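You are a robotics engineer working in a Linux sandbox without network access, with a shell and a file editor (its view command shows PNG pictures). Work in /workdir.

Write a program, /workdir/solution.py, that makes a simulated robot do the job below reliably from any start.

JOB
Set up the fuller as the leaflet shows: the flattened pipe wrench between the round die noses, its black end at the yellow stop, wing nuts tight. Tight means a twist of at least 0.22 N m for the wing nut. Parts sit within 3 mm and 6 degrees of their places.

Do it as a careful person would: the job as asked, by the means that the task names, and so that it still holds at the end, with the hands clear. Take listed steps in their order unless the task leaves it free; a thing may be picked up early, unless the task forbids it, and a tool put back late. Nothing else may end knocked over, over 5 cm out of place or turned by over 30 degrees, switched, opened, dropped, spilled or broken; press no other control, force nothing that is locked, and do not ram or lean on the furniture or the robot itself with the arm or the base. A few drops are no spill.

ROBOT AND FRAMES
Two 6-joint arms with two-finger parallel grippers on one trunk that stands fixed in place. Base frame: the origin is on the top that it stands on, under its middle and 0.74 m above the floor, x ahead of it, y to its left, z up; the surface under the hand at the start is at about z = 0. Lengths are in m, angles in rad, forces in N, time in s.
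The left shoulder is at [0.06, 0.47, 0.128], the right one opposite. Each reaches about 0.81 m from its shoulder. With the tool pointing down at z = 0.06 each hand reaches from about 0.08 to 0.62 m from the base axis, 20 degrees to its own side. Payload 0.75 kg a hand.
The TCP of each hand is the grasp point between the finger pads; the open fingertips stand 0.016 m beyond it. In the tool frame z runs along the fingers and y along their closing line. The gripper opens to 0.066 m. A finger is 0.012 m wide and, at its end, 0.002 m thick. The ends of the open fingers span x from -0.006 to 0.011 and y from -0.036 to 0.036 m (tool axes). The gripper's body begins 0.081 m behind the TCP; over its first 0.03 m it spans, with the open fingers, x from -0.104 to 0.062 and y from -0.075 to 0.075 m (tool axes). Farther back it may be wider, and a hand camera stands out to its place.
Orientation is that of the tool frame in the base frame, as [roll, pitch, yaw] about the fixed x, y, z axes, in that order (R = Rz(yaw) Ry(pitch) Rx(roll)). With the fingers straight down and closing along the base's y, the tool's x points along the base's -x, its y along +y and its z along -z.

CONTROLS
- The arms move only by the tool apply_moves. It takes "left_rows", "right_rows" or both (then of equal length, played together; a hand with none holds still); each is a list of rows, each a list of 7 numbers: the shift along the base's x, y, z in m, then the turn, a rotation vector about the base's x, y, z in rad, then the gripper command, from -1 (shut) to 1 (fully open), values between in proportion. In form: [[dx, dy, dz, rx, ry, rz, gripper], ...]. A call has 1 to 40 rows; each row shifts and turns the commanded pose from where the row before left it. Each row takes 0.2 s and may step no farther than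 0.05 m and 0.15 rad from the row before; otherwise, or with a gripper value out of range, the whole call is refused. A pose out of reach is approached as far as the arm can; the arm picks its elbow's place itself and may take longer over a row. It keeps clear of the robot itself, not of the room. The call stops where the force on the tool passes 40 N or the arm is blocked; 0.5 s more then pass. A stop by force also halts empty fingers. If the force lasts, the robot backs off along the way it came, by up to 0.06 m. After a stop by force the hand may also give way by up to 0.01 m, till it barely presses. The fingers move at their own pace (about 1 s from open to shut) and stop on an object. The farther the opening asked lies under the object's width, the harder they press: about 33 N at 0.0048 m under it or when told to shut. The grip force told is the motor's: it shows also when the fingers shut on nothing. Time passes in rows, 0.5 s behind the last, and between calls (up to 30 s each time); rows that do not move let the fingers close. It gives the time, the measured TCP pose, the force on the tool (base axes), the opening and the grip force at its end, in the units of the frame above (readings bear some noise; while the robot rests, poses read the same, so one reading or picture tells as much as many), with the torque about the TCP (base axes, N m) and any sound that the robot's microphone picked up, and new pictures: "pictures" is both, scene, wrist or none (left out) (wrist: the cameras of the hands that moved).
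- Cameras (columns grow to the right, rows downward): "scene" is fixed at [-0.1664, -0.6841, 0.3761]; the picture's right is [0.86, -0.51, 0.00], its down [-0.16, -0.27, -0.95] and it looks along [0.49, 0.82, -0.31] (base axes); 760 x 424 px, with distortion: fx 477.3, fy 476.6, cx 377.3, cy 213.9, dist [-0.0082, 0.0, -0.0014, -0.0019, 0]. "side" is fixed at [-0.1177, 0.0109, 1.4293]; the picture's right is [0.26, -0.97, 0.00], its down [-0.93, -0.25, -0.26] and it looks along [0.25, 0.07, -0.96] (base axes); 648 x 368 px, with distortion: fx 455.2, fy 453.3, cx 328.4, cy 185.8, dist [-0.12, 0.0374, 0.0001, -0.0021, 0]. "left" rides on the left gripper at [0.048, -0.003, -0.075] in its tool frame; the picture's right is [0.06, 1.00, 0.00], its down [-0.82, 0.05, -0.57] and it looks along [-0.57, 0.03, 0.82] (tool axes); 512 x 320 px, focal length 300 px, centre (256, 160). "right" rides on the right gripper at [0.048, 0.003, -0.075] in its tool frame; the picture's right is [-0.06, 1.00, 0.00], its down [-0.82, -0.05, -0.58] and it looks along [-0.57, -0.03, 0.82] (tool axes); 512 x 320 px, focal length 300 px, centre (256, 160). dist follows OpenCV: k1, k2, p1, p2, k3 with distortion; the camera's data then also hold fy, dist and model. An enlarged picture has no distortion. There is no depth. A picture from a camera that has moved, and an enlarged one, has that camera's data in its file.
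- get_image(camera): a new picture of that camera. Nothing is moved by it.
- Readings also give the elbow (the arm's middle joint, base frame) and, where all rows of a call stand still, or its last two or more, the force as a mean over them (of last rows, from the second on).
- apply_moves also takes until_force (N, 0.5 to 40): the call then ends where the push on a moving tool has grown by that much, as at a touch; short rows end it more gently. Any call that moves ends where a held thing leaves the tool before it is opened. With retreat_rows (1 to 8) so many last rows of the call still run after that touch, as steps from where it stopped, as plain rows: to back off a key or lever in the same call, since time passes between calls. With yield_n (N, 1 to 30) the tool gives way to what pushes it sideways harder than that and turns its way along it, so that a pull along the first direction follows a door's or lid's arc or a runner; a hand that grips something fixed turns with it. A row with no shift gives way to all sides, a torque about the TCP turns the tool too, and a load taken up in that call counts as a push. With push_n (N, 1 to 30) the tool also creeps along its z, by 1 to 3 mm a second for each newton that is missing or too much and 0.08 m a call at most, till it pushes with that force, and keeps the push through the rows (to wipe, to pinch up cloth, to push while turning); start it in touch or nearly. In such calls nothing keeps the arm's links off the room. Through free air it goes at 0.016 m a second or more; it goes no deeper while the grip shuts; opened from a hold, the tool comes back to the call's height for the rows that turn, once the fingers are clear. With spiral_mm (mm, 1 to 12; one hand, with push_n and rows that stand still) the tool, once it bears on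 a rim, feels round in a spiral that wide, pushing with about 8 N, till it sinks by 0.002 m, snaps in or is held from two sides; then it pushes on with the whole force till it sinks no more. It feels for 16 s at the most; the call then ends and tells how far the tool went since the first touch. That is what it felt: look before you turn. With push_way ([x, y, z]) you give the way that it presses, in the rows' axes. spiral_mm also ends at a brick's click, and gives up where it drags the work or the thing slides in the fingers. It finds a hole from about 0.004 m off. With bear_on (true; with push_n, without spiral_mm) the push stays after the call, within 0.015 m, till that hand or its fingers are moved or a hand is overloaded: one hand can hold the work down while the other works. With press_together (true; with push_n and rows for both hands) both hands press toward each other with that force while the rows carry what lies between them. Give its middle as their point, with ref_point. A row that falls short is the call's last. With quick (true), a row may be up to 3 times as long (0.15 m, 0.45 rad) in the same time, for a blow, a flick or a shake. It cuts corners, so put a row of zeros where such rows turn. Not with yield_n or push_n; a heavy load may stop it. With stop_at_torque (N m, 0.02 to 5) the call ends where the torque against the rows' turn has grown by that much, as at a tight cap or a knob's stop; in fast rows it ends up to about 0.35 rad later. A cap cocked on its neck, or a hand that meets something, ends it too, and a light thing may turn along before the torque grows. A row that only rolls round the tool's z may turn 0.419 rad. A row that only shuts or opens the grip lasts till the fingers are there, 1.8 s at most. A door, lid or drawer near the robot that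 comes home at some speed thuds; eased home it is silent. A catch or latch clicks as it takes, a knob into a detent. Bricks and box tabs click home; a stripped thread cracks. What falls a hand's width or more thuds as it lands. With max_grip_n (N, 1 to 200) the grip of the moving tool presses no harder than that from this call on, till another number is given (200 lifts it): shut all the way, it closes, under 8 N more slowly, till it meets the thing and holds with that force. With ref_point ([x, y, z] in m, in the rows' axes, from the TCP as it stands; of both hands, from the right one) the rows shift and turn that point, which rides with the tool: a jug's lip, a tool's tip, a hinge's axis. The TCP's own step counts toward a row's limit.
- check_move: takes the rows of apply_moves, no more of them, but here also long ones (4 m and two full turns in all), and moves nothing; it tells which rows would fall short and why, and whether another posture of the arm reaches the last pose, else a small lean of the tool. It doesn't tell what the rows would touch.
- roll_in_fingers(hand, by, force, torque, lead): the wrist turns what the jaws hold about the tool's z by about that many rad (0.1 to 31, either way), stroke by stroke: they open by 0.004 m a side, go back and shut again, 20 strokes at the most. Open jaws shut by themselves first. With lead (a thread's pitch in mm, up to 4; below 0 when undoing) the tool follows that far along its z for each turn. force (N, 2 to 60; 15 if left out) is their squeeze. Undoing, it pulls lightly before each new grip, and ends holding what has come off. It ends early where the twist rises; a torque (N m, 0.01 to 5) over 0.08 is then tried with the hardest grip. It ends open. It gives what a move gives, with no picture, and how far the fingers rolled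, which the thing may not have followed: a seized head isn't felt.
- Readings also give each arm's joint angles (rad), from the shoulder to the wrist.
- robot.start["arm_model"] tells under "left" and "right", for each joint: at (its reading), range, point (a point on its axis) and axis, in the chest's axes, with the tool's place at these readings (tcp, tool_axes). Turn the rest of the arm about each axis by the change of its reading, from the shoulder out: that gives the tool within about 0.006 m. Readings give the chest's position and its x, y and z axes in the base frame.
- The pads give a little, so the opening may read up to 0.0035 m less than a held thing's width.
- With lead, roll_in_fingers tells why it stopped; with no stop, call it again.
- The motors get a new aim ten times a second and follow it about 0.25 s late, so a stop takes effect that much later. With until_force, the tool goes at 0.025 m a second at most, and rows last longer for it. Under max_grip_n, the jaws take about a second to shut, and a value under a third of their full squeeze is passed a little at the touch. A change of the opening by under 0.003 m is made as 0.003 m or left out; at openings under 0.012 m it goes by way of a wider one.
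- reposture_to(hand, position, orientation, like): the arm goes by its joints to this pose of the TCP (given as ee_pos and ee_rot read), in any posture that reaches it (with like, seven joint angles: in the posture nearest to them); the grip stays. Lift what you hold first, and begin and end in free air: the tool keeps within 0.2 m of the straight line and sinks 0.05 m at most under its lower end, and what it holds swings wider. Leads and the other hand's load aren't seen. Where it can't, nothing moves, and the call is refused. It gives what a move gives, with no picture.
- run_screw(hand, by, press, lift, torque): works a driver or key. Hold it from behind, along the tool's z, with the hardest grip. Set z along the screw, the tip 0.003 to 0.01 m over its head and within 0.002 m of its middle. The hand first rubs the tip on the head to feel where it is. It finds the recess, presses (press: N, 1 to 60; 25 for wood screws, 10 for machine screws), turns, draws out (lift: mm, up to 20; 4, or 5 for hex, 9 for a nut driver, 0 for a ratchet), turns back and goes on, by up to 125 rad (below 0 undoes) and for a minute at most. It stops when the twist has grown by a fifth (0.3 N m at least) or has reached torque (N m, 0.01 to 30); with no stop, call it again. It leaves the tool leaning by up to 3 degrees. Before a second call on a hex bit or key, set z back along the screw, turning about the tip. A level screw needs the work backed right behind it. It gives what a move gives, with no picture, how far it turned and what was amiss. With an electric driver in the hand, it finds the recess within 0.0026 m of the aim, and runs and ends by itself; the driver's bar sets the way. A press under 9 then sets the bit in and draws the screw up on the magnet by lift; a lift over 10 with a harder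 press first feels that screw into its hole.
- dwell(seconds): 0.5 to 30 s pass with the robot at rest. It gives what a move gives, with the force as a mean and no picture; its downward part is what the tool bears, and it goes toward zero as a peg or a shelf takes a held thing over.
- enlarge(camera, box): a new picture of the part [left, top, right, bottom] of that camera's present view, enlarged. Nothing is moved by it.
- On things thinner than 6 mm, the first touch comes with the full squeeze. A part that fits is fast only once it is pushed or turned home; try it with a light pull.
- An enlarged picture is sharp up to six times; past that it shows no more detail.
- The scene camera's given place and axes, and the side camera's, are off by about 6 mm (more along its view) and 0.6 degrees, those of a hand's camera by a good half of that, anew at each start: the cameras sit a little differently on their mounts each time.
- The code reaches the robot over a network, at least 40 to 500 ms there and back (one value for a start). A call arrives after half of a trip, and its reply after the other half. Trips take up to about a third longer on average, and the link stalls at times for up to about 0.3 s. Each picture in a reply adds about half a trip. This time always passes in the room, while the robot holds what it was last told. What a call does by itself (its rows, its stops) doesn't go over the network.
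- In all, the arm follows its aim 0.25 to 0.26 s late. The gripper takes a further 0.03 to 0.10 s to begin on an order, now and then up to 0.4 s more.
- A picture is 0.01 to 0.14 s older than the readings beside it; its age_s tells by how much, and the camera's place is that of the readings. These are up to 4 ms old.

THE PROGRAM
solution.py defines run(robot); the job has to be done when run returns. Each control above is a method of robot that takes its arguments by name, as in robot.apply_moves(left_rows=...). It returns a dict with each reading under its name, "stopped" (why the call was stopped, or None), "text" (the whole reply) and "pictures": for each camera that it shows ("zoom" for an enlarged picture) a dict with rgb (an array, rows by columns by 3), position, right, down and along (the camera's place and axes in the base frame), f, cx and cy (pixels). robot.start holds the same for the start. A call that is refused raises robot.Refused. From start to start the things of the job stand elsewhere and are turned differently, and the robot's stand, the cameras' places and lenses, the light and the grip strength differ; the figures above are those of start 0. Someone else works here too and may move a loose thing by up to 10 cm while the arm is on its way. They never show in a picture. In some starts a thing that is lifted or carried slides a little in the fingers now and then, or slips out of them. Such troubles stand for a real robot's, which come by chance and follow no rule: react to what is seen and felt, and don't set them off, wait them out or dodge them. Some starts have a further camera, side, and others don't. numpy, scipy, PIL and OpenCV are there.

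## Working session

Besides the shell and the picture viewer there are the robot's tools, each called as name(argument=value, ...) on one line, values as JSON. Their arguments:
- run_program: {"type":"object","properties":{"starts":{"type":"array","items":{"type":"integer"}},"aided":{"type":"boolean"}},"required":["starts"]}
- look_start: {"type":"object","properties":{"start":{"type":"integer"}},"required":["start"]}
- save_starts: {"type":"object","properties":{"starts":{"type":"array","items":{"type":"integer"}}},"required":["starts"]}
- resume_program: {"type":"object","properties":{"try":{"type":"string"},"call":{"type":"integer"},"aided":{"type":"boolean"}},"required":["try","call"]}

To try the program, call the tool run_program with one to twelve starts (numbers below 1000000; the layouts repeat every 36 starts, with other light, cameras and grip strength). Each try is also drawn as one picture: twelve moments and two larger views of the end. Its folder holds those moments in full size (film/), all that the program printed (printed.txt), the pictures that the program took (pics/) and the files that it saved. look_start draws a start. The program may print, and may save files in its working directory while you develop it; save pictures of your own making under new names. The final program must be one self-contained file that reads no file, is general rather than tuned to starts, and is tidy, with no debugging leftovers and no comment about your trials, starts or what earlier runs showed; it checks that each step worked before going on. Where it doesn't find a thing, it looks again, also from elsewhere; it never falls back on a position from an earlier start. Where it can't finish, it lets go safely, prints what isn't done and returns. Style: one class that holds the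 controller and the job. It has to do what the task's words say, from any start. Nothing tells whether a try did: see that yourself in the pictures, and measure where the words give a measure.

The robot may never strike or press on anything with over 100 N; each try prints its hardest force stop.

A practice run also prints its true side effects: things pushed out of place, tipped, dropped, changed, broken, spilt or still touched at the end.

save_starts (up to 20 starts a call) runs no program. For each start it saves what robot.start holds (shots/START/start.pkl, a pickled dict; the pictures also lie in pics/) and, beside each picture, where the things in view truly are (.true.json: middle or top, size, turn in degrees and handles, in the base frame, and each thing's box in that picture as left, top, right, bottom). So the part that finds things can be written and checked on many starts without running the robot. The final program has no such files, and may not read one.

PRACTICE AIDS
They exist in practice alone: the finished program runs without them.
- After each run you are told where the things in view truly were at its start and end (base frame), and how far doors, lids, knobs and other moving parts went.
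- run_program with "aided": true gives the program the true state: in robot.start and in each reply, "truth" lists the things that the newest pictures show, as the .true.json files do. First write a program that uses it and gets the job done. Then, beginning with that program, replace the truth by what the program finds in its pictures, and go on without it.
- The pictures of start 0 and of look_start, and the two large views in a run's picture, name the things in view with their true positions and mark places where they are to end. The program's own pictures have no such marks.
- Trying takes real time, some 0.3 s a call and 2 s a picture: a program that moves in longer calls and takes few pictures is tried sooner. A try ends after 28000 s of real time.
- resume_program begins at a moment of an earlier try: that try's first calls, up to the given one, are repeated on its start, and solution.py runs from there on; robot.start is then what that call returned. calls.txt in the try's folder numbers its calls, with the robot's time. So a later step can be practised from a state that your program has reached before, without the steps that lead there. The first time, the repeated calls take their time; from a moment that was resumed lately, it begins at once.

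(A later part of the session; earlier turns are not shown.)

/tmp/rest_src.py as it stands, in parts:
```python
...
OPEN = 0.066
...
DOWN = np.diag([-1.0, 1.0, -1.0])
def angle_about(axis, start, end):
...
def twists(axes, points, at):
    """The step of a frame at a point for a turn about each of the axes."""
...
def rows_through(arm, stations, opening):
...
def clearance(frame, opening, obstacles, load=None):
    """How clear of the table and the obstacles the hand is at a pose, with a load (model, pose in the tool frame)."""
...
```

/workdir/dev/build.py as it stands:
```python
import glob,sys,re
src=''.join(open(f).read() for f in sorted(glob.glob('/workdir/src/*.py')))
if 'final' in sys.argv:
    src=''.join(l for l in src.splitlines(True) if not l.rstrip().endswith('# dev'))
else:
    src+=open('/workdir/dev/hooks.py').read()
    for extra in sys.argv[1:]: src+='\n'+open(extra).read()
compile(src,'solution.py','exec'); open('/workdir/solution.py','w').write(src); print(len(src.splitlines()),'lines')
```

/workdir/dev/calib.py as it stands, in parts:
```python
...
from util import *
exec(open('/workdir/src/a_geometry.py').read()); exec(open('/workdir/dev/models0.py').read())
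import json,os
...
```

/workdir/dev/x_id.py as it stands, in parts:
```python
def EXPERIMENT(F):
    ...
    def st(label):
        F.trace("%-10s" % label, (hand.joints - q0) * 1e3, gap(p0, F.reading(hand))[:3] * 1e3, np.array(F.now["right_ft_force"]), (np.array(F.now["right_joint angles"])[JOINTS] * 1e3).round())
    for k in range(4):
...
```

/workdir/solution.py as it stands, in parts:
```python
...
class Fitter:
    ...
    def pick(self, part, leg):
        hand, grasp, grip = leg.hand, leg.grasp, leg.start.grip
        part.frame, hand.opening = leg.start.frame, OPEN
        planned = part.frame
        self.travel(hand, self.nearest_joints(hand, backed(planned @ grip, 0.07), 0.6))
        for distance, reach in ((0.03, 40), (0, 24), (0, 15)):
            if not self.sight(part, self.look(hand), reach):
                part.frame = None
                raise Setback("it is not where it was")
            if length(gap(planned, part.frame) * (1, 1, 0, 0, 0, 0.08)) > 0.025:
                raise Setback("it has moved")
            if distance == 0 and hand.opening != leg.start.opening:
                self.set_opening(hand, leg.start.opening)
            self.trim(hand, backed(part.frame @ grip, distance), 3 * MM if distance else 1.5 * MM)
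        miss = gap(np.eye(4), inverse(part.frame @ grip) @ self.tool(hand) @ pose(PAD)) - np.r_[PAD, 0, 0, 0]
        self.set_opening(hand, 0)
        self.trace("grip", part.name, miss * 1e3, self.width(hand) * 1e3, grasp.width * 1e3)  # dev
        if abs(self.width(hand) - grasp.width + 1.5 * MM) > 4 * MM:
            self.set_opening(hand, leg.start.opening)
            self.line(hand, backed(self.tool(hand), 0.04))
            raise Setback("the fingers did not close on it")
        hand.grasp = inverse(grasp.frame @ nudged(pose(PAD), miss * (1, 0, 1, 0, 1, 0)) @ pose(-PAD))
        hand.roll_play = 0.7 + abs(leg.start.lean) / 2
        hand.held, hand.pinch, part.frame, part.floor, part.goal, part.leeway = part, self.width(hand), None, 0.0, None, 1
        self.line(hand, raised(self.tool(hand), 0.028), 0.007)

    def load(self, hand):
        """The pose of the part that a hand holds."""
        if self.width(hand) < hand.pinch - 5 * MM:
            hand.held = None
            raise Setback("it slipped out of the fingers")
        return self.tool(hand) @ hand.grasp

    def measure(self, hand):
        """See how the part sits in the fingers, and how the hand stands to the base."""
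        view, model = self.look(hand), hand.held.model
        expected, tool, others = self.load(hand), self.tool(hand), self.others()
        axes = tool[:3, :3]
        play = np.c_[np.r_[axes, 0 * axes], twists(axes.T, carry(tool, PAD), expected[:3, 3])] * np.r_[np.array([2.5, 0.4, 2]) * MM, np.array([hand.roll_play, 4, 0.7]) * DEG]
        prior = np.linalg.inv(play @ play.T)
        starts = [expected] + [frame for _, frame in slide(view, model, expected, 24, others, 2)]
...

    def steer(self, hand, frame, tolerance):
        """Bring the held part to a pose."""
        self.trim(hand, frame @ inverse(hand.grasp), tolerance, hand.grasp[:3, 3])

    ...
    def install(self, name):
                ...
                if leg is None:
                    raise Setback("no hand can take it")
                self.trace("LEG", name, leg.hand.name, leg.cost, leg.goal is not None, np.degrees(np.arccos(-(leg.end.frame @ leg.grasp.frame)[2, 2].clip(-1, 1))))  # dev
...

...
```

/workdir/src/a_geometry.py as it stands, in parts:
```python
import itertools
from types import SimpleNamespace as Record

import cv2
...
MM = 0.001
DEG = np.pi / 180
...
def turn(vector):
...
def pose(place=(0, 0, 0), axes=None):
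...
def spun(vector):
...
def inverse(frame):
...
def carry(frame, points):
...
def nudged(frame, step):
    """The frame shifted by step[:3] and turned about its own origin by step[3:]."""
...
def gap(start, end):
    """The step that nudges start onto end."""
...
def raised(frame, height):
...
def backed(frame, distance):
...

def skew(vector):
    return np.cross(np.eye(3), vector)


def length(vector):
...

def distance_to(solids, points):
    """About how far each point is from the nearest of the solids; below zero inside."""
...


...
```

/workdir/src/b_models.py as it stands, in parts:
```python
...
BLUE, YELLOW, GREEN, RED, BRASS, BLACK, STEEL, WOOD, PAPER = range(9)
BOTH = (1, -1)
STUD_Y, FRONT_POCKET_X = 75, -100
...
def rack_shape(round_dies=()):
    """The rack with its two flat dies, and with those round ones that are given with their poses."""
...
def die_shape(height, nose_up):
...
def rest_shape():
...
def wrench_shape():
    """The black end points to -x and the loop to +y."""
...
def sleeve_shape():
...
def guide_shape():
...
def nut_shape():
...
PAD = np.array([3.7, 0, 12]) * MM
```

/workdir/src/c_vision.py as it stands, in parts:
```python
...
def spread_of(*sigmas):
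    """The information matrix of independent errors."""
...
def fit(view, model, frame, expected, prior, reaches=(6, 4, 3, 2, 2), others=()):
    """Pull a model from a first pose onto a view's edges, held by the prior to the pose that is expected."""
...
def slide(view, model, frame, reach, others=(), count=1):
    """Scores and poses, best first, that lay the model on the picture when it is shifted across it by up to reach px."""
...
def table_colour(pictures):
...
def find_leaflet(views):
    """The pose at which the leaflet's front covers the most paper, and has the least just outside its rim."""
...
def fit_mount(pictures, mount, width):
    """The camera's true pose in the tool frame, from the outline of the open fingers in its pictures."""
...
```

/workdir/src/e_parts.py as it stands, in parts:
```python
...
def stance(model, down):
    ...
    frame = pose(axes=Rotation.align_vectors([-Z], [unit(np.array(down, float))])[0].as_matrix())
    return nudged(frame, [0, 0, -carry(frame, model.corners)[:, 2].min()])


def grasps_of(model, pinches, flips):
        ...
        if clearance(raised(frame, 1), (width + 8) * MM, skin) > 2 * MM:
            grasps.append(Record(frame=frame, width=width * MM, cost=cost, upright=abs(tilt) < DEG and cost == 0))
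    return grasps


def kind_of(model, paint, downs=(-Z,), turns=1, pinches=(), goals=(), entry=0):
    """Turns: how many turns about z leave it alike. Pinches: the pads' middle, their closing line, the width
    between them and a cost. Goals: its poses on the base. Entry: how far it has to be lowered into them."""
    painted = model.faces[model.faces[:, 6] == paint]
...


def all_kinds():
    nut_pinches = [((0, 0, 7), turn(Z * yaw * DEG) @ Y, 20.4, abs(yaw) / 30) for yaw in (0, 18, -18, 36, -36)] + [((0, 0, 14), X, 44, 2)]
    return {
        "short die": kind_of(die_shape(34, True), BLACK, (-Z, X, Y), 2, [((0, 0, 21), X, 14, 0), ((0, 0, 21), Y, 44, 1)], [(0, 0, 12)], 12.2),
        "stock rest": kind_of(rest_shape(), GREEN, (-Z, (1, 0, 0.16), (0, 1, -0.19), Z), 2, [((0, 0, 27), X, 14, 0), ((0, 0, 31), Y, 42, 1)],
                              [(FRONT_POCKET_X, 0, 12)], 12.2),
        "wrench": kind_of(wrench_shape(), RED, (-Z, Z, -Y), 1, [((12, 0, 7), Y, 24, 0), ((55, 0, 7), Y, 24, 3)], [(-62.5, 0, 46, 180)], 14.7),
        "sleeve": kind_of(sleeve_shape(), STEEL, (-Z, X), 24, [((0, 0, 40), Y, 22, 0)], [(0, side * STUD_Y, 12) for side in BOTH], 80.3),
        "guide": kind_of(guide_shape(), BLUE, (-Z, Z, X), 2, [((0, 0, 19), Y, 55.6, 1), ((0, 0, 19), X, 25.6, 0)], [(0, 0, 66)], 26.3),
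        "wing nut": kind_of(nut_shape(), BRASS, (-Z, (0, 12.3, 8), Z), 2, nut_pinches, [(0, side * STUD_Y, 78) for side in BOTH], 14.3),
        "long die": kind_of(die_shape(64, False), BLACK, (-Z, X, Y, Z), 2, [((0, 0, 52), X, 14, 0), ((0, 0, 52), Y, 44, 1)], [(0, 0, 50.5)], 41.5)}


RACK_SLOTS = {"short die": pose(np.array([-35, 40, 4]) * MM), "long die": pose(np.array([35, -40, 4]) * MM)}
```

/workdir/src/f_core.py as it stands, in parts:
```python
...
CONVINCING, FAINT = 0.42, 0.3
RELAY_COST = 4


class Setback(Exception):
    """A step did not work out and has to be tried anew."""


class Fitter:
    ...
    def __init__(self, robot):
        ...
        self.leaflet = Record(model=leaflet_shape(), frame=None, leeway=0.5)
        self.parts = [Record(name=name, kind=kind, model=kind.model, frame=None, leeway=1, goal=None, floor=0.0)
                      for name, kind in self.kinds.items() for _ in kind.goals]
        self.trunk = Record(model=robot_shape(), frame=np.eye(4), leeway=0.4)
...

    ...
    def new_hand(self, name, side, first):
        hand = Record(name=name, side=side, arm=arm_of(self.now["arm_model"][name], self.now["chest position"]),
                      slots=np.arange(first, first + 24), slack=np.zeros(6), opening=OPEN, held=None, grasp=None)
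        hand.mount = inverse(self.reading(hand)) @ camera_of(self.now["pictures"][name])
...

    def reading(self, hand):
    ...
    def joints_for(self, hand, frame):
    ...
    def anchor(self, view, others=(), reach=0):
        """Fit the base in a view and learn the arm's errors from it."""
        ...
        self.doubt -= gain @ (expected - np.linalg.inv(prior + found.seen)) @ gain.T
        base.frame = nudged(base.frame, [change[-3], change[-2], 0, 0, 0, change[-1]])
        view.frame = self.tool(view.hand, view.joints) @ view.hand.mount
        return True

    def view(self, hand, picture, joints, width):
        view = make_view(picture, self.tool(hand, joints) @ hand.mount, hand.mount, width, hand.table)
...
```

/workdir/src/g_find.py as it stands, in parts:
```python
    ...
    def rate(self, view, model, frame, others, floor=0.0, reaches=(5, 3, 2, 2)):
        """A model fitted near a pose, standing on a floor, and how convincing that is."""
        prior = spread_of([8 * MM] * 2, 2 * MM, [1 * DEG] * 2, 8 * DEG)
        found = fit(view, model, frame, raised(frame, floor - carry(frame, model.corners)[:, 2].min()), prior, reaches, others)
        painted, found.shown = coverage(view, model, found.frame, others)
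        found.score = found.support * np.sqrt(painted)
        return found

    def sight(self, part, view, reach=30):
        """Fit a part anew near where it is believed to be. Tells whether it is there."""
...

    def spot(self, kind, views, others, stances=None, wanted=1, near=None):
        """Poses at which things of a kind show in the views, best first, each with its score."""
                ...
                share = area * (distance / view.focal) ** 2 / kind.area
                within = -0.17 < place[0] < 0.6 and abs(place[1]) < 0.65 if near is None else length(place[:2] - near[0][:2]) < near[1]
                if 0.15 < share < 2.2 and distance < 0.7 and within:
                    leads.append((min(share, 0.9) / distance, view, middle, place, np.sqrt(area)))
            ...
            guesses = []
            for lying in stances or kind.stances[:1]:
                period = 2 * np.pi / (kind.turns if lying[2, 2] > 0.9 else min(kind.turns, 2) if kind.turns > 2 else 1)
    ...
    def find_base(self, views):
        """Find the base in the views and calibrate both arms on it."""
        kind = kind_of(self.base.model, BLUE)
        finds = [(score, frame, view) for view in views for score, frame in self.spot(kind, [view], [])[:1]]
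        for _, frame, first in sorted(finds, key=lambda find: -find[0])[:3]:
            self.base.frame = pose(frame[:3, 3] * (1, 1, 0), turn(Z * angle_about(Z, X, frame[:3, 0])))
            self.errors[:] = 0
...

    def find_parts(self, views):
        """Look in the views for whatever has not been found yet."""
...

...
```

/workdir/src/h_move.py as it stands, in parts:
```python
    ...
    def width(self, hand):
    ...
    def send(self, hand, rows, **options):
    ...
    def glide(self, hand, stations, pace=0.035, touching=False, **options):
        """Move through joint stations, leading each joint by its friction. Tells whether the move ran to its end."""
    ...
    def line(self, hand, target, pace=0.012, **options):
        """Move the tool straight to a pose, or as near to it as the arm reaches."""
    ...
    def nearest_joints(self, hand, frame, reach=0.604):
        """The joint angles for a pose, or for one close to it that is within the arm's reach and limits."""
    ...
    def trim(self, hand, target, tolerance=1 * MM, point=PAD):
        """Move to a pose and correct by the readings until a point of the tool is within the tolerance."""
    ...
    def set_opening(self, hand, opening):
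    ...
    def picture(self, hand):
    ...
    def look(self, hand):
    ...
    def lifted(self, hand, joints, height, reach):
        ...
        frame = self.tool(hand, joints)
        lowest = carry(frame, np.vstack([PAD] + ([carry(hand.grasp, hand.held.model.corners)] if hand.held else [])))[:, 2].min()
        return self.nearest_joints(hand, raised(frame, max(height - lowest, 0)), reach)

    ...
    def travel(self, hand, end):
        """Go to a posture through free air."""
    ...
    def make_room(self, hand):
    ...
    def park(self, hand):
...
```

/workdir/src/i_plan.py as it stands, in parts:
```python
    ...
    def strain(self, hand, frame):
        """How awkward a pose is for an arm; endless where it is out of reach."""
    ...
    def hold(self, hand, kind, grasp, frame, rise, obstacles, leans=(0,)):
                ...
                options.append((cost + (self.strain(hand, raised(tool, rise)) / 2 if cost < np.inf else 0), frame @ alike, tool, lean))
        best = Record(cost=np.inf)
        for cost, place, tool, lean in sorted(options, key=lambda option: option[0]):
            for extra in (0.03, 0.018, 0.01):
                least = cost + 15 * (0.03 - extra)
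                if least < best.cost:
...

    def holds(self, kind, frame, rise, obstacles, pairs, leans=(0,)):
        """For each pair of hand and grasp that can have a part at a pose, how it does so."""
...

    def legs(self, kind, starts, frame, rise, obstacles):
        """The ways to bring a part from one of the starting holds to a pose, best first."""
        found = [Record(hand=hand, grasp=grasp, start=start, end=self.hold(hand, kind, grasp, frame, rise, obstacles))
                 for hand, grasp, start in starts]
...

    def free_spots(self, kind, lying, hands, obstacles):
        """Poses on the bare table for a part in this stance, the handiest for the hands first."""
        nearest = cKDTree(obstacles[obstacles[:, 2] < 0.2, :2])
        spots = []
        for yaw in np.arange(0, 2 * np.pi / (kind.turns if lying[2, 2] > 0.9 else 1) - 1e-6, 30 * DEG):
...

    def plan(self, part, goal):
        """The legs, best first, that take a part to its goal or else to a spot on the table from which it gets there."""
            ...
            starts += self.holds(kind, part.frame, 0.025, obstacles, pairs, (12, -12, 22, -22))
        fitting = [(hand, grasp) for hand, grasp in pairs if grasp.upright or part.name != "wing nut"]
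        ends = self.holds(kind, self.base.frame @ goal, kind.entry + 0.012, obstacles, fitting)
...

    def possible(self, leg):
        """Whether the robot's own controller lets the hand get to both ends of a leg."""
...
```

View /tmp/s.jpg

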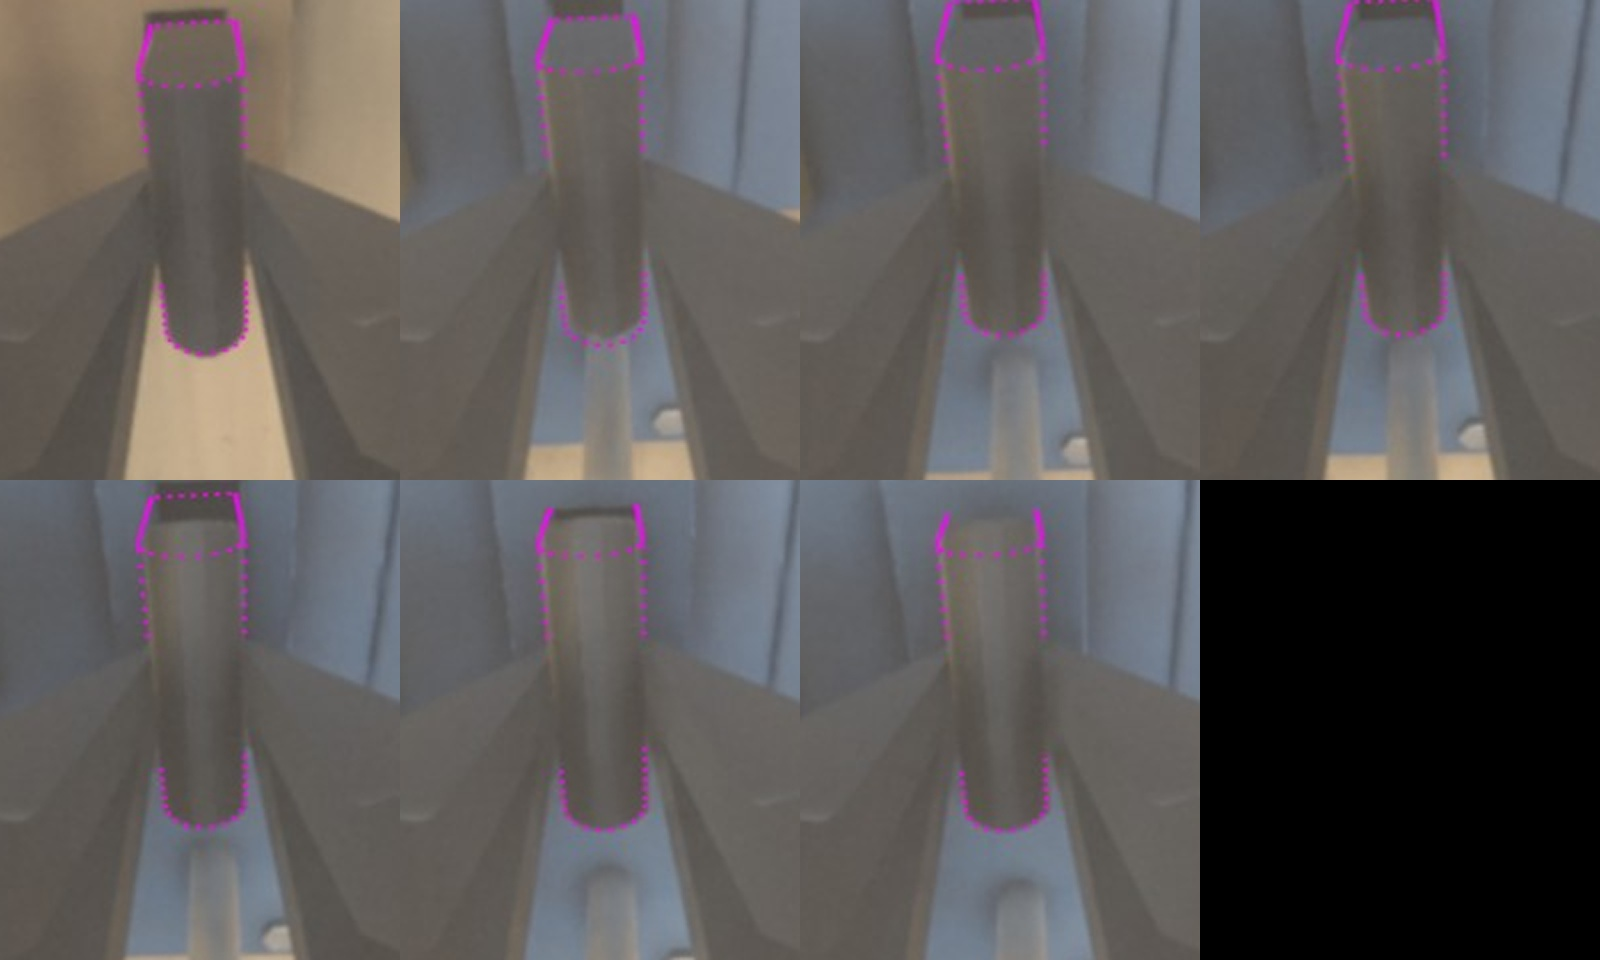

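```bash
cd /workdir && cp -r src /tmp/src_bak1 && python3 - <<'EOF'
import re
def sub(path, old, new, count=1):
    s=open(path).read(); assert old in s, (path, old[:60]); open(path,'w').write(s.replace(old,new,count))

# ---- parts
sub('src/e_parts.py','''def kind_of(model, paint, downs=(-Z,), turns=1, pinches=(), goals=(), entry=0):
    """Turns: how many turns about z leave it alike. Pinches: the pads' middle, their closing line, the width
    between them and a cost. Goals: its poses on the base. Entry: how far it has to be lowered into them."""''',
'''def kind_of(model, paint, downs=(-Z,), turns=1, pinches=(), goals=(), entry=0):
    """Downs: the sides that it can lie on. Turns: how many turns about z leave it alike. Pinches: the pads' middle, their closing
    line, the width between them and a cost. Goals: its poses on the base. Entry: how far it has to be lowered into them."""''')
sub('src/e_parts.py','cost=cost, upright=abs(tilt) < DEG and cost == 0))','cost=cost))')
s=open('src/e_parts.py').read()
s=s[:s.index('def all_kinds')]+'''def all_kinds():
    """The kinds of parts, in the leaflet's order."""
    nut_pinches = [((0, 0, 7), turn(Z * yaw * DEG) @ Y, 20.4, abs(yaw) / 30) for yaw in (0, 18, -18, 36, -36)] + [((0, 0, 14), X, 44, 2)]
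    kinds = {
        "short die": kind_of(die_shape(34, True), BLACK, (-Z, X, Y), 2, [((0, 0, 21), Y, 44, 0), ((0, 0, 21), X, 14, 4)], [(0, 0, 12)], 12.2),
        "stock rest": kind_of(rest_shape(), GREEN, (-Z, (1, 0, 0.16), (0, 1, -0.19), Z), 2, [((0, 0, 27), X, 14, 0), ((0, 0, 31), Y, 42, 0)],
                              [(FRONT_POCKET_X, 0, 12)], 12.2),
        "wrench": kind_of(wrench_shape(), RED, (-Z, Z, -Y), 1, [((12, 0, 7), Y, 24, 0), ((55, 0, 7), Y, 24, 3)], [(-62.5, 0, 46, 180)], 14.7),
        "sleeve": kind_of(sleeve_shape(), STEEL, (-Z, X), 24, [((0, 0, 40), Y, 22, 0)], [(0, side * STUD_Y, 12) for side in BOTH], 80.3),
        "guide": kind_of(guide_shape(), BLUE, (-Z, Z, X), 2, [((0, 0, 19), Y, 55.6, 1), ((0, 0, 19), X, 25.6, 0)], [(0, 0, 66)], 26.3),
        "wing nut": kind_of(nut_shape(), BRASS, (-Z, (0, 12.3, 8), Z), 2, nut_pinches, [(0, side * STUD_Y, 87) for side in BOTH], 5.8),
        "long die": kind_of(die_shape(64, False), BLACK, (X, Y, Z), 2, [((0, 0, 52), Y, 44, 0), ((0, 0, 52), X, 14, 3)], [(0, 0, 50.5)], 41.5)}
    kinds["sleeve"].alike += [pose(Z * 54 * MM, turn(Y * np.pi)) @ alike for alike in kinds["sleeve"].alike]
    return kinds


RACK_SLOTS = {"short die": pose(np.array([-35, 40, 4]) * MM), "long die": pose(np.array([35, -40, 4]) * MM)}
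# The tool's pose on a wing nut that it turns; the nut's height when it is down on the guide; its thread's pitch.
NUT_GRIP = pose(np.array([2.5, 0, 19]) * MM, DOWN)
NUT_SEAT, PITCH = 78 * MM, 1.5 * MM
'''
open('src/e_parts.py','w').write(s)

sub('src/a_geometry.py','def distance_to(solids, points):','''def lowest(model, frame):
    return carry(frame, model.corners)[:, 2].min()


def distance_to(solids, points):''')
sub('src/a_geometry.py','def skew(vector):','''def heading(frame):
    """The frame stood upright, with its x keeping its compass direction."""
    return pose(frame[:3, 3], turn(Z * np.arctan2(frame[1, 0], frame[0, 0])))


def skew(vector):''')
sub('src/e_parts.py','return nudged(frame, [0, 0, -carry(frame, model.corners)[:, 2].min()])','return raised(frame, -lowest(model, frame))')

# ---- core
sub('src/f_core.py','RELAY_COST = 4\n','''RELAY_COST = 4
# The twist (N m) that the wing nuts get beyond the wrist's own friction.
TIGHTENING = 0.5
# The places over which the left hand, and mirrored the right one, looks all round.
OUTLOOKS = [(0.272, 0.258, 0.28), (0.34, 0.12, 0.25), (0.2, 0.2, 0.2), (0.34, 0.42, 0.22)]
''')
sub('src/f_core.py','''frame=None, leeway=1, goal=None, floor=0.0)
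                      for name, kind in self.kinds.items() for _ in kind.goals]''','''frame=None, leeway=1, last=None, goal=None, seat=None, tight=False)
                      for name, kind in self.kinds.items() for _ in kind.goals]
        self.mishaps = Counter()''')
sub('src/a_geometry.py','import itertools\n','import itertools\nfrom collections import Counter\n')
sub('src/f_core.py','held=None, grasp=None)','held=None, grasp=None, table=None)')
sub('src/f_core.py','''        base.frame = nudged(base.frame, [change[-3], change[-2], 0, 0, 0, change[-1]])
''','''        base.frame = nudged(base.frame, [change[-3], change[-2], 0, 0, 0, change[-1]])
        for part in self.parts:
            if part.seat is not None:
                part.frame = base.frame @ part.seat
''')

# ---- finding
s=open('src/g_find.py').read()
s=s.replace('raised(frame, floor - carry(frame, model.corners)[:, 2].min())','raised(frame, floor - lowest(model, frame))')
s=s.replace('''        found.score = found.support * np.sqrt(painted)
''','''        found.score = found.support * np.sqrt(painted)
        found.painted = painted  # dev
''')
a=s.index('    def sight('); b=s.index('    def spot(')
s=s[:a]+'''    def sight(self, part, view, reach, least):
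        """Fit a part anew near where it is believed to be. Tells whether it is there."""
        others = self.others(part)
        starts = [part.frame] + [frame for _, frame in slide(view, part.model, part.frame, reach, others, 2)]
        fits = [self.rate(view, part.model, start, others, part.floor, (reach / 3, reach / 4, 5, 3, 2, 2)) for start in starts]
        found = max(fits, key=lambda one: one.score)
        self.snap(view, "sight %s p%.2f" % (part.name, found.painted), part.model, found.frame, others, found.score, gap(part.frame, found.frame))  # dev
        if found.score > least:
            part.frame = found.frame
        return found.score > least

'''+s[b:]
s=s.replace('def spot(self, kind, views, others, stances=None, wanted=1, near=None):','def spot(self, kind, views, others, stances, wanted=1):')
s=s.replace('''                within = -0.17 < place[0] < 0.6 and abs(place[1]) < 0.65 if near is None else length(place[:2] - near[0][:2]) < near[1]
                if 0.15 < share < 2.2 and distance < 0.7 and within:''','''                if 0.15 < share < 2.2 and distance < 0.7 and -0.17 < place[0] < 0.6 and abs(place[1]) < 0.65:''')
s=s.replace('for lying in stances or kind.stances[:1]:','for lying in stances:')
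s=s.replace('self.spot(kind, [view], [])','self.spot(kind, [view], [], kind.stances)')
s=s.replace('self.base.frame = pose(frame[:3, 3] * (1, 1, 0), turn(Z * angle_about(Z, X, frame[:3, 0])))','self.base.frame = heading(raised(frame, -frame[2, 3]))')
a=s.index('    def find_parts(')
s=s[:a]+'''    def find_parts(self, views, any_stance):
        """Look in the views for whatever is not known to be anywhere."""
        if self.leaflet.frame is None:
            self.leaflet.frame = find_leaflet(views)
        if self.rack.frame is None:
            full = kind_of(rack_shape([(self.kinds[name].model, slot) for name, slot in RACK_SLOTS.items()]), WOOD)
            for score, frame in self.spot(full, views, self.others(), full.stances)[:1]:
                self.trace("rack", score)  # dev
                if score > FAINT:
                    self.rack.frame = frame
                    for part in self.parts:
                        if part.name in RACK_SLOTS:
                            part.frame, part.floor = frame @ RACK_SLOTS[part.name], RACK_SLOTS[part.name][2, 3]
        for name in ("guide", "wrench", "stock rest", "wing nut", "sleeve", "short die", "long die"):
            kind, missing = self.kinds[name], [part for part in self.parts if part.name == name and part.frame is None]
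            if missing and (name not in RACK_SLOTS or self.rack.frame is not None):
                finds = self.spot(kind, views, self.others(), kind.stances if any_stance else kind.stances[:1], len(missing))
                self.trace(name, [(round(float(score), 2), (frame[:3, 3] * 1e3).round().tolist(), round(float(frame[2, 2]), 1)) for score, frame in finds[:3]])  # dev
                for part, (score, frame) in zip(missing, finds):
                    if score > FAINT:
                        part.frame, part.floor = frame, 0.0

    def outlook(self, hand, place, roll):
        """The posture that has the tool over a place, with the camera looking down and out at this roll of the wrist."""
        joints = self.joints_for(hand, pose(place, DOWN))
        joints[5] = roll
        return self.nearest_joints(hand, self.tool(hand, joints) @ spun(Y * 8 * DEG))

    def look_round(self, hand, place):
        """Views all round from over a place. The first of them also calibrate the hand's camera."""
        shots = []
        self.make_room(hand)
        for roll in np.arange(-150, 151, 60) * DEG * (1 if hand.joints[5] < 0 else -1):
            if shots:
                self.glide(hand, [self.outlook(hand, place, roll)], 0.04)
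            else:
                self.travel(hand, self.outlook(hand, place, roll))
            shots.append((self.picture(hand), hand.joints))
        if hand.table is None:
            pictures = [picture for picture, _ in shots]
            hand.mount, hand.table = fit_mount(pictures, hand.mount, OPEN), table_colour(pictures)
        return [self.view(hand, picture, joints, OPEN) for picture, joints in shots]

    def survey(self, wanted, any_stance):
        """Look over the bench with both hands, from one place after another, until the wanted parts are found."""
        for x, y, z in OUTLOOKS:
            views = []
            for hand in self.hands:
                with suppress(Setback):
                    views += self.look_round(hand, (x, y * hand.side, z))
            if self.base.frame is not None or self.find_base(views):
                self.find_parts(views, any_stance)
                if all(part.frame is not None for part in wanted):
                    return True
            any_stance = True
        return False

    def vantages(self, place, distance):
        """Hands and postures that have a place in view from a distance: the easiest first, and each from another side."""
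        obstacles, options, eyes = self.obstacles(), [], []
        for hand, yaw, tilt in itertools.product(self.hands, np.arange(0, 360, 30), (0, 20, -20, 40)):
            axes = turn(Z * yaw * DEG) @ DOWN @ turn(Y * tilt * DEG)
            frame = pose(place - axes @ carry(hand.mount, distance * (Z - 0.15 * Y)), axes)
            options.append((self.strain(hand, frame) + ((tilt - 10) / 20) ** 2, hand, frame))
        for cost, hand, frame in sorted(options, key=lambda option: option[0]):
            eye = (frame @ hand.mount)[:3, 3]
            if cost < np.inf and all(length(eye - other) > distance / 3 for other in eyes) and clearance(frame, OPEN, obstacles) > 0.03:
                eyes.append(eye)
                yield hand, self.joints_for(hand, frame)

    def search(self, part):
        """Look for a lost part round where it was last, from several sides, and then all over the bench."""
        views = []
        for hand, joints in itertools.islice(self.vantages(part.last[:3, 3] * (1, 1, 0), 0.3), 4) if part.last is not None else ():
            with suppress(Setback):
                self.make_room(hand)
                self.travel(hand, joints)
                views.append(self.look(hand))
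                part.frame = part.last
                if not self.sight(part, views[-1], 10, CONVINCING):
                    part.frame = None
                if part.frame is None and len(views) > 1:
                    self.find_parts(views, True)
                if part.frame is not None:
                    return
        if not self.survey([part], True):
            raise Setback("it is nowhere to be seen")
'''
open('src/g_find.py','w').write(s)
sub('src/a_geometry.py','from collections import Counter\n','from collections import Counter\nfrom contextlib import suppress\n')
sub('src/f_core.py','last=None, goal=None, seat=None, tight=False)','floor=0.0, last=None, goal=None, seat=None, tight=False)')

# ---- planning
s=open('src/i_plan.py').read()
s=s.replace('''        nearest = cKDTree(obstacles[obstacles[:, 2] < 0.2, :2])
''','''        wrench = self.kinds["wrench"]
        nearest = cKDTree(np.vstack([obstacles[obstacles[:, 2] < 0.2, :2], carry(self.base.frame @ wrench.goals[0], wrench.model.skin)[:, :2]]))
''')
s=s.replace('''        best = Record(cost=np.inf)
        for cost, place''','''        best, wary = Record(cost=np.inf), 3 * self.mishaps[hand.name, grasp.width, kind.paint]
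        for cost, place''')
s=s.replace('least = cost + 15 * (0.03 - extra)','least = cost + wary + 15 * (0.03 - extra)')
a=s.index('    def plan('); b=s.index('    def possible(')
s=s[:a]+'''    def plan(self, part, goal, direct):
        """The legs, best first, that take a part to its goal (if direct), or to a spot on the table from which it gets there."""
        kind, obstacles = part.kind, self.obstacles(part)
        pairs = [(hand, grasp) for hand in self.hands for grasp in kind.grasps]
        starts = self.holds(kind, part.frame, 0.025, obstacles, pairs)
        if kind.turns < 3 and min((start.cost for _, _, start in starts), default=np.inf) > 4:
            starts += self.holds(kind, part.frame, 0.025, obstacles, pairs, (12, -12, 22, -22))
        ends = self.holds(kind, self.base.frame @ goal, kind.entry + 0.012, obstacles, pairs)
        legs = [Record(hand=hand, grasp=grasp, start=start, end=end, cost=start.cost + 2 * end.cost + grasp.cost, goal=goal)
                for hand, grasp, start in starts for other, same, end in ends if direct and other is hand and same is grasp]
        for lying in kind.stances:
            if legs and (lying is not kind.stances[0] or lying[2, 2] < 0.9):
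                break
            for giver, taker in itertools.product(self.hands, repeat=2):
                firsts = [start for start in starts if start[0] is giver]
                lasts = [(hand, grasp, Record(**{**vars(end), "cost": 2 * end.cost})) for hand, grasp, end in ends if hand is taker]
                if firsts and lasts:
                    spots = self.free_spots(kind, lying, [(giver, 0.54), (taker, 0.51)], obstacles)
                    legs += self.relays(kind, firsts, lasts, spots, obstacles, min((leg.cost for leg in legs), default=np.inf))
        return legs

    def relays(self, kind, firsts, lasts, spots, obstacles, best):
        """Legs from one of the first holds to a spot, from which one of the last holds goes on. Stops where none would beat the best."""
        least, legs = RELAY_COST + sum(min(hold.cost for _, _, hold in holds) for holds in (firsts, lasts)), []
        for index, spot in enumerate(itertools.islice(spots, 60)):
            if best < least + 0.15 * index:
                break
            onward = self.legs(kind, lasts, spot, obstacles)
            for leg in self.legs(kind, firsts, spot, obstacles)[:3] if onward else ():
                leg.cost += onward[0].cost + RELAY_COST
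                legs.append(leg)
                best = min(best, leg.cost)
        return legs

'''+s[b:]
s=s.replace('''    def legs(self, kind, starts, frame, rise, obstacles):
        """The ways to bring a part from one of the starting holds to a pose, best first."""
        found = [Record(hand=hand, grasp=grasp, start=start, end=self.hold(hand, kind, grasp, frame, rise, obstacles))''','''    def legs(self, kind, starts, spot, obstacles):
        """The ways to bring a part from one of the starting holds to a spot on the table, best first."""
        found = [Record(hand=hand, grasp=grasp, start=start, end=self.hold(hand, kind, grasp, spot, 0.025, obstacles), goal=None)''')
open('src/i_plan.py','w').write(s)

# ---- moving
sub('src/h_move.py','''        lowest = carry(frame, np.vstack([PAD] + ([carry(hand.grasp, hand.held.model.corners)] if hand.held else [])))[:, 2].min()
        return self.nearest_joints(hand, raised(frame, max(height - lowest, 0)), reach)''','''        bottom = min(carry(frame, PAD)[2], lowest(hand.held.model, frame @ hand.grasp) if hand.held else np.inf)
        return self.nearest_joints(hand, raised(frame, max(height - bottom, 0)), reach)''')
EOF
cat > src/j_handle.py <<'EOF'

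    # ------------------------------------------------------------ taking and placing

    def pick(self, part, leg):
        hand, grasp, grip = leg.hand, leg.grasp, leg.start.grip
        part.frame = planned = leg.start.frame
        self.travel(hand, self.nearest_joints(hand, backed(planned @ grip, 0.07), 0.6))
        for distance, reach, least in ((0.03, 40, FAINT), (0, 24, 0.25), (0, 15, 0.2)):
            if not self.sight(part, self.look(hand), reach, least):
                part.last, part.frame = part.frame, None
                raise Setback("it is not where it was")
            if length(gap(planned, part.frame) * (1, 1, 0, 0, 0, 0.08)) > 0.025:
                raise Setback("it has moved")
            if distance == 0 and hand.opening != leg.start.opening:
                self.set_opening(hand, leg.start.opening)
            self.trim(hand, backed(part.frame @ grip, distance), 3 * MM if distance else 1.5 * MM)
        miss = gap(np.eye(4), inverse(part.frame @ grip) @ self.tool(hand) @ pose(PAD)) - np.r_[PAD, 0, 0, 0]
        self.set_opening(hand, 0)
        self.trace("grip", part.name, miss * 1e3, self.width(hand) * 1e3, grasp.width * 1e3)  # dev
        if abs(self.width(hand) - grasp.width + 1.5 * MM) > 4 * MM:
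            self.set_opening(hand, leg.start.opening)
            raise Setback("the fingers did not close on it")
        hand.grasp = inverse(grasp.frame @ nudged(pose(PAD), miss * (1, 0, 1, 0, 1, 0)) @ pose(-PAD))
        hand.held, hand.pinch, hand.roll_play, part.frame = part, self.width(hand), 0.7 + abs(leg.start.lean) / 2, None
        self.line(hand, raised(self.tool(hand), 0.028 + (part.kind.entry if part.floor > 0.01 else 0)), 0.007)

    def load(self, hand):
        """The pose of the part that a hand holds."""
        frame = self.tool(hand) @ hand.grasp
        if self.width(hand) < min(hand.pinch - 5 * MM, 0.012):
            hand.held.last, hand.held = frame, None
            raise Setback("it slipped out of the fingers")
        return frame

    def measure(self, hand):
        """See how the part sits in the fingers, and how the hand stands to the base."""
        view, model = self.look(hand), hand.held.model
        expected, tool, others = self.load(hand), self.tool(hand), self.others()
        freedoms = np.c_[np.r_[tool[:3, :3], np.zeros((3, 3))], twists(tool[:3, :3].T, carry(tool, PAD), expected[:3, 3])]
        firm, loose = (np.linalg.inv(freedoms @ np.diag(np.r_[shift, 0.4 * MM, shift, hand.roll_play * DEG, angle, 0.7 * DEG] ** 2) @ freedoms.T)
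                       for shift, angle in ((0.7 * MM, 0.7 * DEG), (4 * MM, 6 * DEG)))
        stayed = fit(view, model, expected, expected, firm, (5, 3, 2, 2), others)
        starts = [expected] + [frame for _, frame in slide(view, model, expected, 30, others, 2)]
        slid = max((fit(view, model, start, expected, loose, (12, 8, 5, 3, 2, 2), others) for start in starts), key=lambda one: one.support)
        found = slid if slid.support > stayed.support + 0.08 else stayed
        self.snap(view, "held %s %.2f %.2f%s" % (hand.held.name, stayed.support, slid.support, " SLID" * (found is slid)), model, found.frame, others, found.support, gap(inverse(tool) @ expected, inverse(tool) @ found.frame))  # dev
        if found.support > 0.25:
            hand.grasp = inverse(tool) @ found.frame
        self.reanchor(view, [(model, self.load(hand))])

    def reanchor(self, view, extra=()):
        others = self.others(self.base) + list(extra)
        before = self.tool(view.hand)  # dev
        anchored = self.anchor(view, others) or self.anchor(view, others, 30)
        self.snap(view, "base %s" % anchored, self.base.model, self.base.frame, others, getattr(view, "support", 0), gap(before, self.tool(view.hand)))  # dev
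        return anchored

    def steer(self, hand, frame, tolerance):
        """Bring the held part to a pose."""
        self.trim(hand, frame @ inverse(hand.grasp), tolerance, hand.grasp[:3, 3])

    def lower(self, hand, place, entry):
        """Let the held part down into a place, feeling round wherever it bears on a rim. Tells whether it got to the bottom."""
        stuck = 0
        while stuck < 3:
            miss = gap(place, self.load(hand))
            inside = miss[2] < entry - 3 * MM
            step = np.r_[miss[:2] * inside, max(miss[2] - (0.014 if inside else 0.01), -0.006 if entry else -0.004)]
            self.line(hand, nudged(place, step) @ inverse(hand.grasp), 0.004, touching=True)
            height = gap(place, self.load(hand))[2]
            self.trace("lower", gap(place, self.load(hand)) * 1e3, np.array(self.now[hand.name + "_ft_force"]))  # dev
            if height < 2 * MM:
                return True
            if height > miss[2] - 3 * MM:
                if not entry:
                    return height < 5 * MM
                stuck += 1
                self.send(hand, rows_through(hand.arm, [hand.joints] * 6, 0), push_n=6, spiral_mm=5, push_way=[0, 0, -1])
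                hand.slack = np.zeros(6)
                self.trace("spiral", gap(place, self.load(hand)) * 1e3)  # dev
        return False

    def let_go(self, hand, opening):
        part = hand.held
        part.frame, hand.held = self.load(hand), None
        self.set_opening(hand, opening)
        self.line(hand, backed(self.tool(hand), 0.045))
        self.set_opening(hand, OPEN)

    def set_down(self, hand, hold):
        """Stand the held part on the table."""
        part = hand.held
        self.travel(hand, self.nearest_joints(hand, raised(hold.frame, 0.02) @ inverse(hand.grasp), 0.603))
        self.measure(hand)
        self.steer(hand, raised(hold.frame, 0.005), 3 * MM)
        self.lower(hand, hold.frame, 0)
        self.let_go(hand, hold.opening)
        part.floor = 0.0

    def insert(self, hand, hold, goal):
        """Put the held part in its place on the base, and see that it sits there."""
        part, seat = hand.held, inverse(self.base.frame) @ hold.frame
        entry, is_wrench = part.kind.entry, part.name == "wrench"
        short = nudged(seat, -X * 2.5 * MM * is_wrench)
        self.travel(hand, self.nearest_joints(hand, raised(hold.frame, entry + 0.02) @ inverse(hand.grasp), 0.603))
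        for attempt in range(4):
            for height in (0.01, 0.004):
                self.measure(hand)
                self.trace("hover", gap(self.base.frame @ seat, self.load(hand)) * 1e3)  # dev
                self.steer(hand, raised(self.base.frame @ short, entry + height), 1.2 * MM)
            if self.lower(hand, self.base.frame @ short, 0 if is_wrench else entry):
                break
            self.trace("RETRY")  # dev
            self.line(hand, raised(self.tool(hand), entry + 0.016 - gap(self.base.frame @ seat, self.load(hand))[2]), 0.006)
        else:
            raise Setback("it does not go in")
        if is_wrench:
            self.line(hand, nudged(self.tool(hand), self.base.frame[:3, 0] * 6 * MM), 0.002, touching=True)
        self.trace("seated", gap(self.base.frame @ seat, self.load(hand)) * 1e3)  # dev
        self.let_go(hand, hold.opening)
        if not self.sits(part, self.look(hand), seat):
            raise Setback("it does not sit in its place")
        part.goal, part.seat, part.frame, part.leeway = goal, seat, self.base.frame @ seat, 3

    def sits(self, part, view, seat):
        """Whether a view shows a part at its seat on the base. Where it shows elsewhere, the part is noted as being there."""
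        self.reanchor(view)
        place, others = self.base.frame @ seat, self.others(part)
        play = ([3 * MM] * 2, 0.5 * MM, [1 * DEG] * 2, 3 * DEG) if part.name == "wrench" else ([0.4 * MM] * 2, 4 * MM, [1.5 * DEG] * 3)
        found = max((fit(view, part.model, raised(place, height), place, spread_of(*play), (6, 4, 3, 2, 2), others) for height in (0, 4 * MM)),
                    key=lambda one: one.support)
        self.snap(view, "SITS " + part.name, part.model, found.frame, others, found.support, gap(place, found.frame))  # dev
        return True

    # ------------------------------------------------------------ the wing nuts

    def watch_nut(self, hand, nut):
        """See how high a nut is on its stud and where its wings point."""
        view = self.look(hand)
        self.reanchor(view)
        prior, others = spread_of([0.3 * MM] * 2, 2 * MM, [0.5 * DEG] * 2, 30 * DEG), self.others(nut)
        found = max((fit(view, nut.model, nut.frame @ spun(Z * angle * DEG), nut.frame, prior, (8, 5, 3, 2, 2), others)
                     for angle in (0, 15, 30, 45, 60, -15, -30)), key=lambda one: one.support)
        self.snap(view, "nut %.1f" % (found.frame[2, 3] * 1e3), nut.model, found.frame, others, found.support, gap(nut.frame, found.frame))  # dev
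        if found.support < 0.22:
            raise Setback("the nut does not show on its stud")
        nut.seat = pose((*nut.goal[:2, 3], found.frame[2, 3]), heading(inverse(self.base.frame) @ found.frame)[:3, :3])
        nut.frame = self.base.frame @ nut.seat

    def swing(self, hand, nut, angle, sink=0.0, **options):
        """Turn the hand about a nut's stud, clockwise from above, and go down by sink. Tells whether it got all the way."""
        start = heading(pose(nut.frame[:3, 3], self.tool(hand)[:3, :3] @ NUT_GRIP[:3, :3].T))
        shares = np.linspace(0, 1, int(abs(angle) / 0.3) + 2)[1:]
        frames = [raised(start, -sink * min(4 * share, 1)) @ spun(-Z * angle * share) @ NUT_GRIP for share in shares]
        return self.glide(hand, [self.nearest_joints(hand, frame) for frame in frames], 0.04, **options)

    def first_grip(self, hand, nut):
        """The one of the two grips on a nut's hub that leaves the wrist the most room to turn it."""
        grips = [nut.frame @ alike @ NUT_GRIP for alike in nut.kind.alike]
        return min(grips, key=lambda grip: abs(self.joints_for(hand, grip)[5] + 1.3))

    def twist(self, hand):
        return self.now[hand.name + "_moment"][2]

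    def tighten(self, nut):
        """Run a nut down its stud by half turns, and tighten it."""
        hand = min(self.hands, key=lambda one: self.strain(one, self.first_grip(one, nut)))
        self.make_room(hand)
        self.travel(hand, self.nearest_joints(hand, backed(self.first_grip(hand, nut), 0.035)))
        frictions = []
        for stroke in range(22):
            self.watch_nut(hand, nut)
            grip = self.first_grip(hand, nut)
            if abs(self.joints_for(hand, grip)[5] - hand.joints[5]) > 1:
                self.glide(hand, [np.r_[hand.joints[:5], self.joints_for(hand, grip)[5]]], 0.04)
            self.trim(hand, grip, 1.5 * MM)
            self.set_opening(hand, 0)
            before, loose = hand.joints[5], nut.seat[2, 3] > NUT_SEAT + 7.5 * MM
            free = self.swing(hand, nut, min(2.95 - before, np.pi), 6 * MM if loose else PITCH / 2, touching=True, stop_at_torque=TIGHTENING)
            if free:
                frictions.append(self.twist(hand))
            else:
                nut.tight = self.snug(hand, np.median(frictions or [0.3]))
            turned = hand.joints[5] - before
            self.trace("stroke", stroke, turned, free, self.twist(hand), self.width(hand) * 1e3, gap(grip, self.tool(hand))[:3] * 1e3)  # dev
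            nut.seat = raised(nut.seat, -PITCH * turned / (2 * np.pi)) @ spun(-Z * turned)
            nut.frame = self.base.frame @ nut.seat
            self.set_opening(hand, OPEN)
            if not free:
                break
            self.swing(hand, nut, self.joints_for(hand, self.first_grip(hand, nut))[5] - hand.joints[5])
        self.line(hand, backed(self.tool(hand), 0.035))
        self.watch_nut(hand, nut)
        nut.tight = nut.tight and nut.seat[2, 3] < NUT_SEAT + 2 * MM
        if not nut.tight:
            raise Setback("the nut is not tight")

    def snug(self, hand, friction):
        """Turn on in small steps until the wrist bears the full twist, then ease off. Tells whether it did."""
        for step in range(12):
            self.trace("snug", self.twist(hand), friction, hand.joints[5])  # dev
            if self.twist(hand) > friction + TIGHTENING or hand.joints[5] > hand.arm.limits[5, 1]:
                break
            self.send(hand, [[0, 0, 0, *(0.04 * self.reading(hand)[:3, 2]).tolist(), -1]])
        tight = self.twist(hand) > friction + TIGHTENING
        self.send(hand, [[0, 0, 0, *(-0.12 * self.reading(hand)[:3, 2]).tolist(), -1]])
        return tight

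    # ------------------------------------------------------------ the job

    def shift(self, parts, goals, direct):
        """Take one of the parts one leg nearer to one of the goals."""
        options = sorted(((leg, part) for part in parts for goal in goals for leg in self.plan(part, goal, direct)), key=lambda option: option[0].cost)
        leg, part = next((option for option in options[:40] if self.possible(option[0])), (None, None))
        if leg is None:
            raise Setback("no hand can take it")
        self.trace("LEG", part.name, leg.hand.name, leg.cost, leg.goal is not None, leg.grasp.width * 1e3, np.degrees(np.arccos(-(leg.end.frame @ leg.grasp.frame)[2, 2].clip(-1, 1))))  # dev
        self.mishaps[leg.hand.name, leg.grasp.width, part.kind.paint] += 1
        self.pick(part, leg)
        self.measure(leg.hand)
        if leg.goal is None:
            self.set_down(leg.hand, leg.end)
        else:
            self.insert(leg.hand, leg.end, leg.goal)
        self.mishaps.clear()

    def in_the_way(self, kind, goal):
        """The loose parts of other kinds that stand where a part is to go."""
        into = inverse(self.base.frame @ goal)
        return [part for part in self.parts if part.kind is not kind and part.goal is None and part.frame is not None
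                and distance_to(kind.model.solids, carry(into @ part.frame, part.model.skin)).min() < 0.01]

    def recover(self):
        """After a setback, put down whatever is held and bring the open hands up."""
        for hand in self.hands:
            with suppress(Setback):
                if hand.held:
                    self.load(hand)
                    self.put_aside(hand)
            if not hand.held and hand.opening < 0.01:
                self.set_opening(hand, self.width(hand) + 0.02)
            if not hand.held and self.tool(hand)[2, 3] < 0.14:
                self.line(hand, backed(self.tool(hand), 0.045))
            if not hand.held and hand.opening < OPEN:
                self.set_opening(hand, OPEN)

    def put_aside(self, hand):
        """Stand the held part on the nearest free spot that the hand can reach as it holds it."""
        kind, obstacles = hand.held.kind, self.obstacles()
        grasp = Record(frame=inverse(hand.grasp), width=hand.pinch)
        for lying in kind.stances:
            spots = itertools.islice(self.free_spots(kind, lying, [(hand, 0.48)], obstacles), 30)
            hold = min((self.hold(hand, kind, grasp, spot, 0.025, obstacles) for spot in spots), key=lambda one: one.cost)
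            if hold.cost < np.inf:
                return self.set_down(hand, hold)

    def advance(self, name):
        """Do the next thing that the parts of one kind need. Tells whether they are done."""
        kind, parts = self.kinds[name], [part for part in self.parts if part.name == name]
        goals = [goal for goal in kind.goals if not any(part.goal is goal for part in parts)]
        slack = [part for part in parts if name == "wing nut" and part.goal is not None and not part.tight]
        loose = [part for part in parts if part.goal is None]
        found = [part for part in loose if part.frame is not None]
        blockers = [part for goal in goals for part in self.in_the_way(kind, goal)]
        self.checkpoint(name)  # dev
        if slack:
            self.tighten(slack[0])
        elif len(found) < len(loose):
            self.search(next(part for part in loose if part.frame is None))
        elif blockers:
            self.shift(blockers[:1], blockers[0].kind.goals[:1], False)
        elif loose:
            self.shift(found, goals, True)
        return not slack and not loose

    def install(self, name):
        """Bring the parts of one kind to their places. Gives what went wrong last if that does not work out."""
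        trouble = "it takes too many moves"
        for attempt in range(8 + 6 * len(self.kinds[name].goals)):
            try:
                if self.advance(name):
                    return None
            except Setback as setback:
                trouble = str(setback)
                self.trace("SETBACK", setback)  # dev
                self.recover()
        return trouble

    def work(self):
        self.survey(self.parts, False)
        names = list(self.kinds)
        for index, name in enumerate(names):
            trouble = self.install(name) if self.base.frame is not None else "the base is nowhere to be seen"
            if trouble:
                print(f"Not done: {', '.join(names[index:])} ({name}: {trouble}).")
                break
        for hand in self.hands:
            with suppress(Setback):
                self.park(hand)
EOF
python3 dev/build.py && python3 - <<'EOF'
exec(open('/workdir/dev/v.py').read())
K=all_kinds()
for n,k in K.items(): print(n,len(k.grasps),len(k.alike))
print(inverse(K['wing nut'].grasps[0].frame)[:3,3], [g.frame for g in K['wing nut'].grasps if g.cost==0 and g.frame[2,2]<-.999], NUT_GRIP)
EOF
```

```text
1588 lines
short die 72 2
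stock rest 56 2
wrench 58 1
sleeve 36 48
guide 30 2
wing nut 175 2
long die 72 2
[0.005006   0.         0.00459332] [array([[-1.    ,  0.    ,  0.    ,  0.0037],
       [ 0.    ,  1.    ,  0.    ,  0.    ],
       [ 0.    ,  0.    , -1.    ,  0.019 ],
       [ 0.    ,  0.    ,  0.    ,  1.    ]])] [[-1.      0.      0.      0.0025]
 [ 0.      1.      0.      0.    ]
 [ 0.      0.     -1.      0.019 ]
 [ 0.      0.      0.      1.    ]]
```

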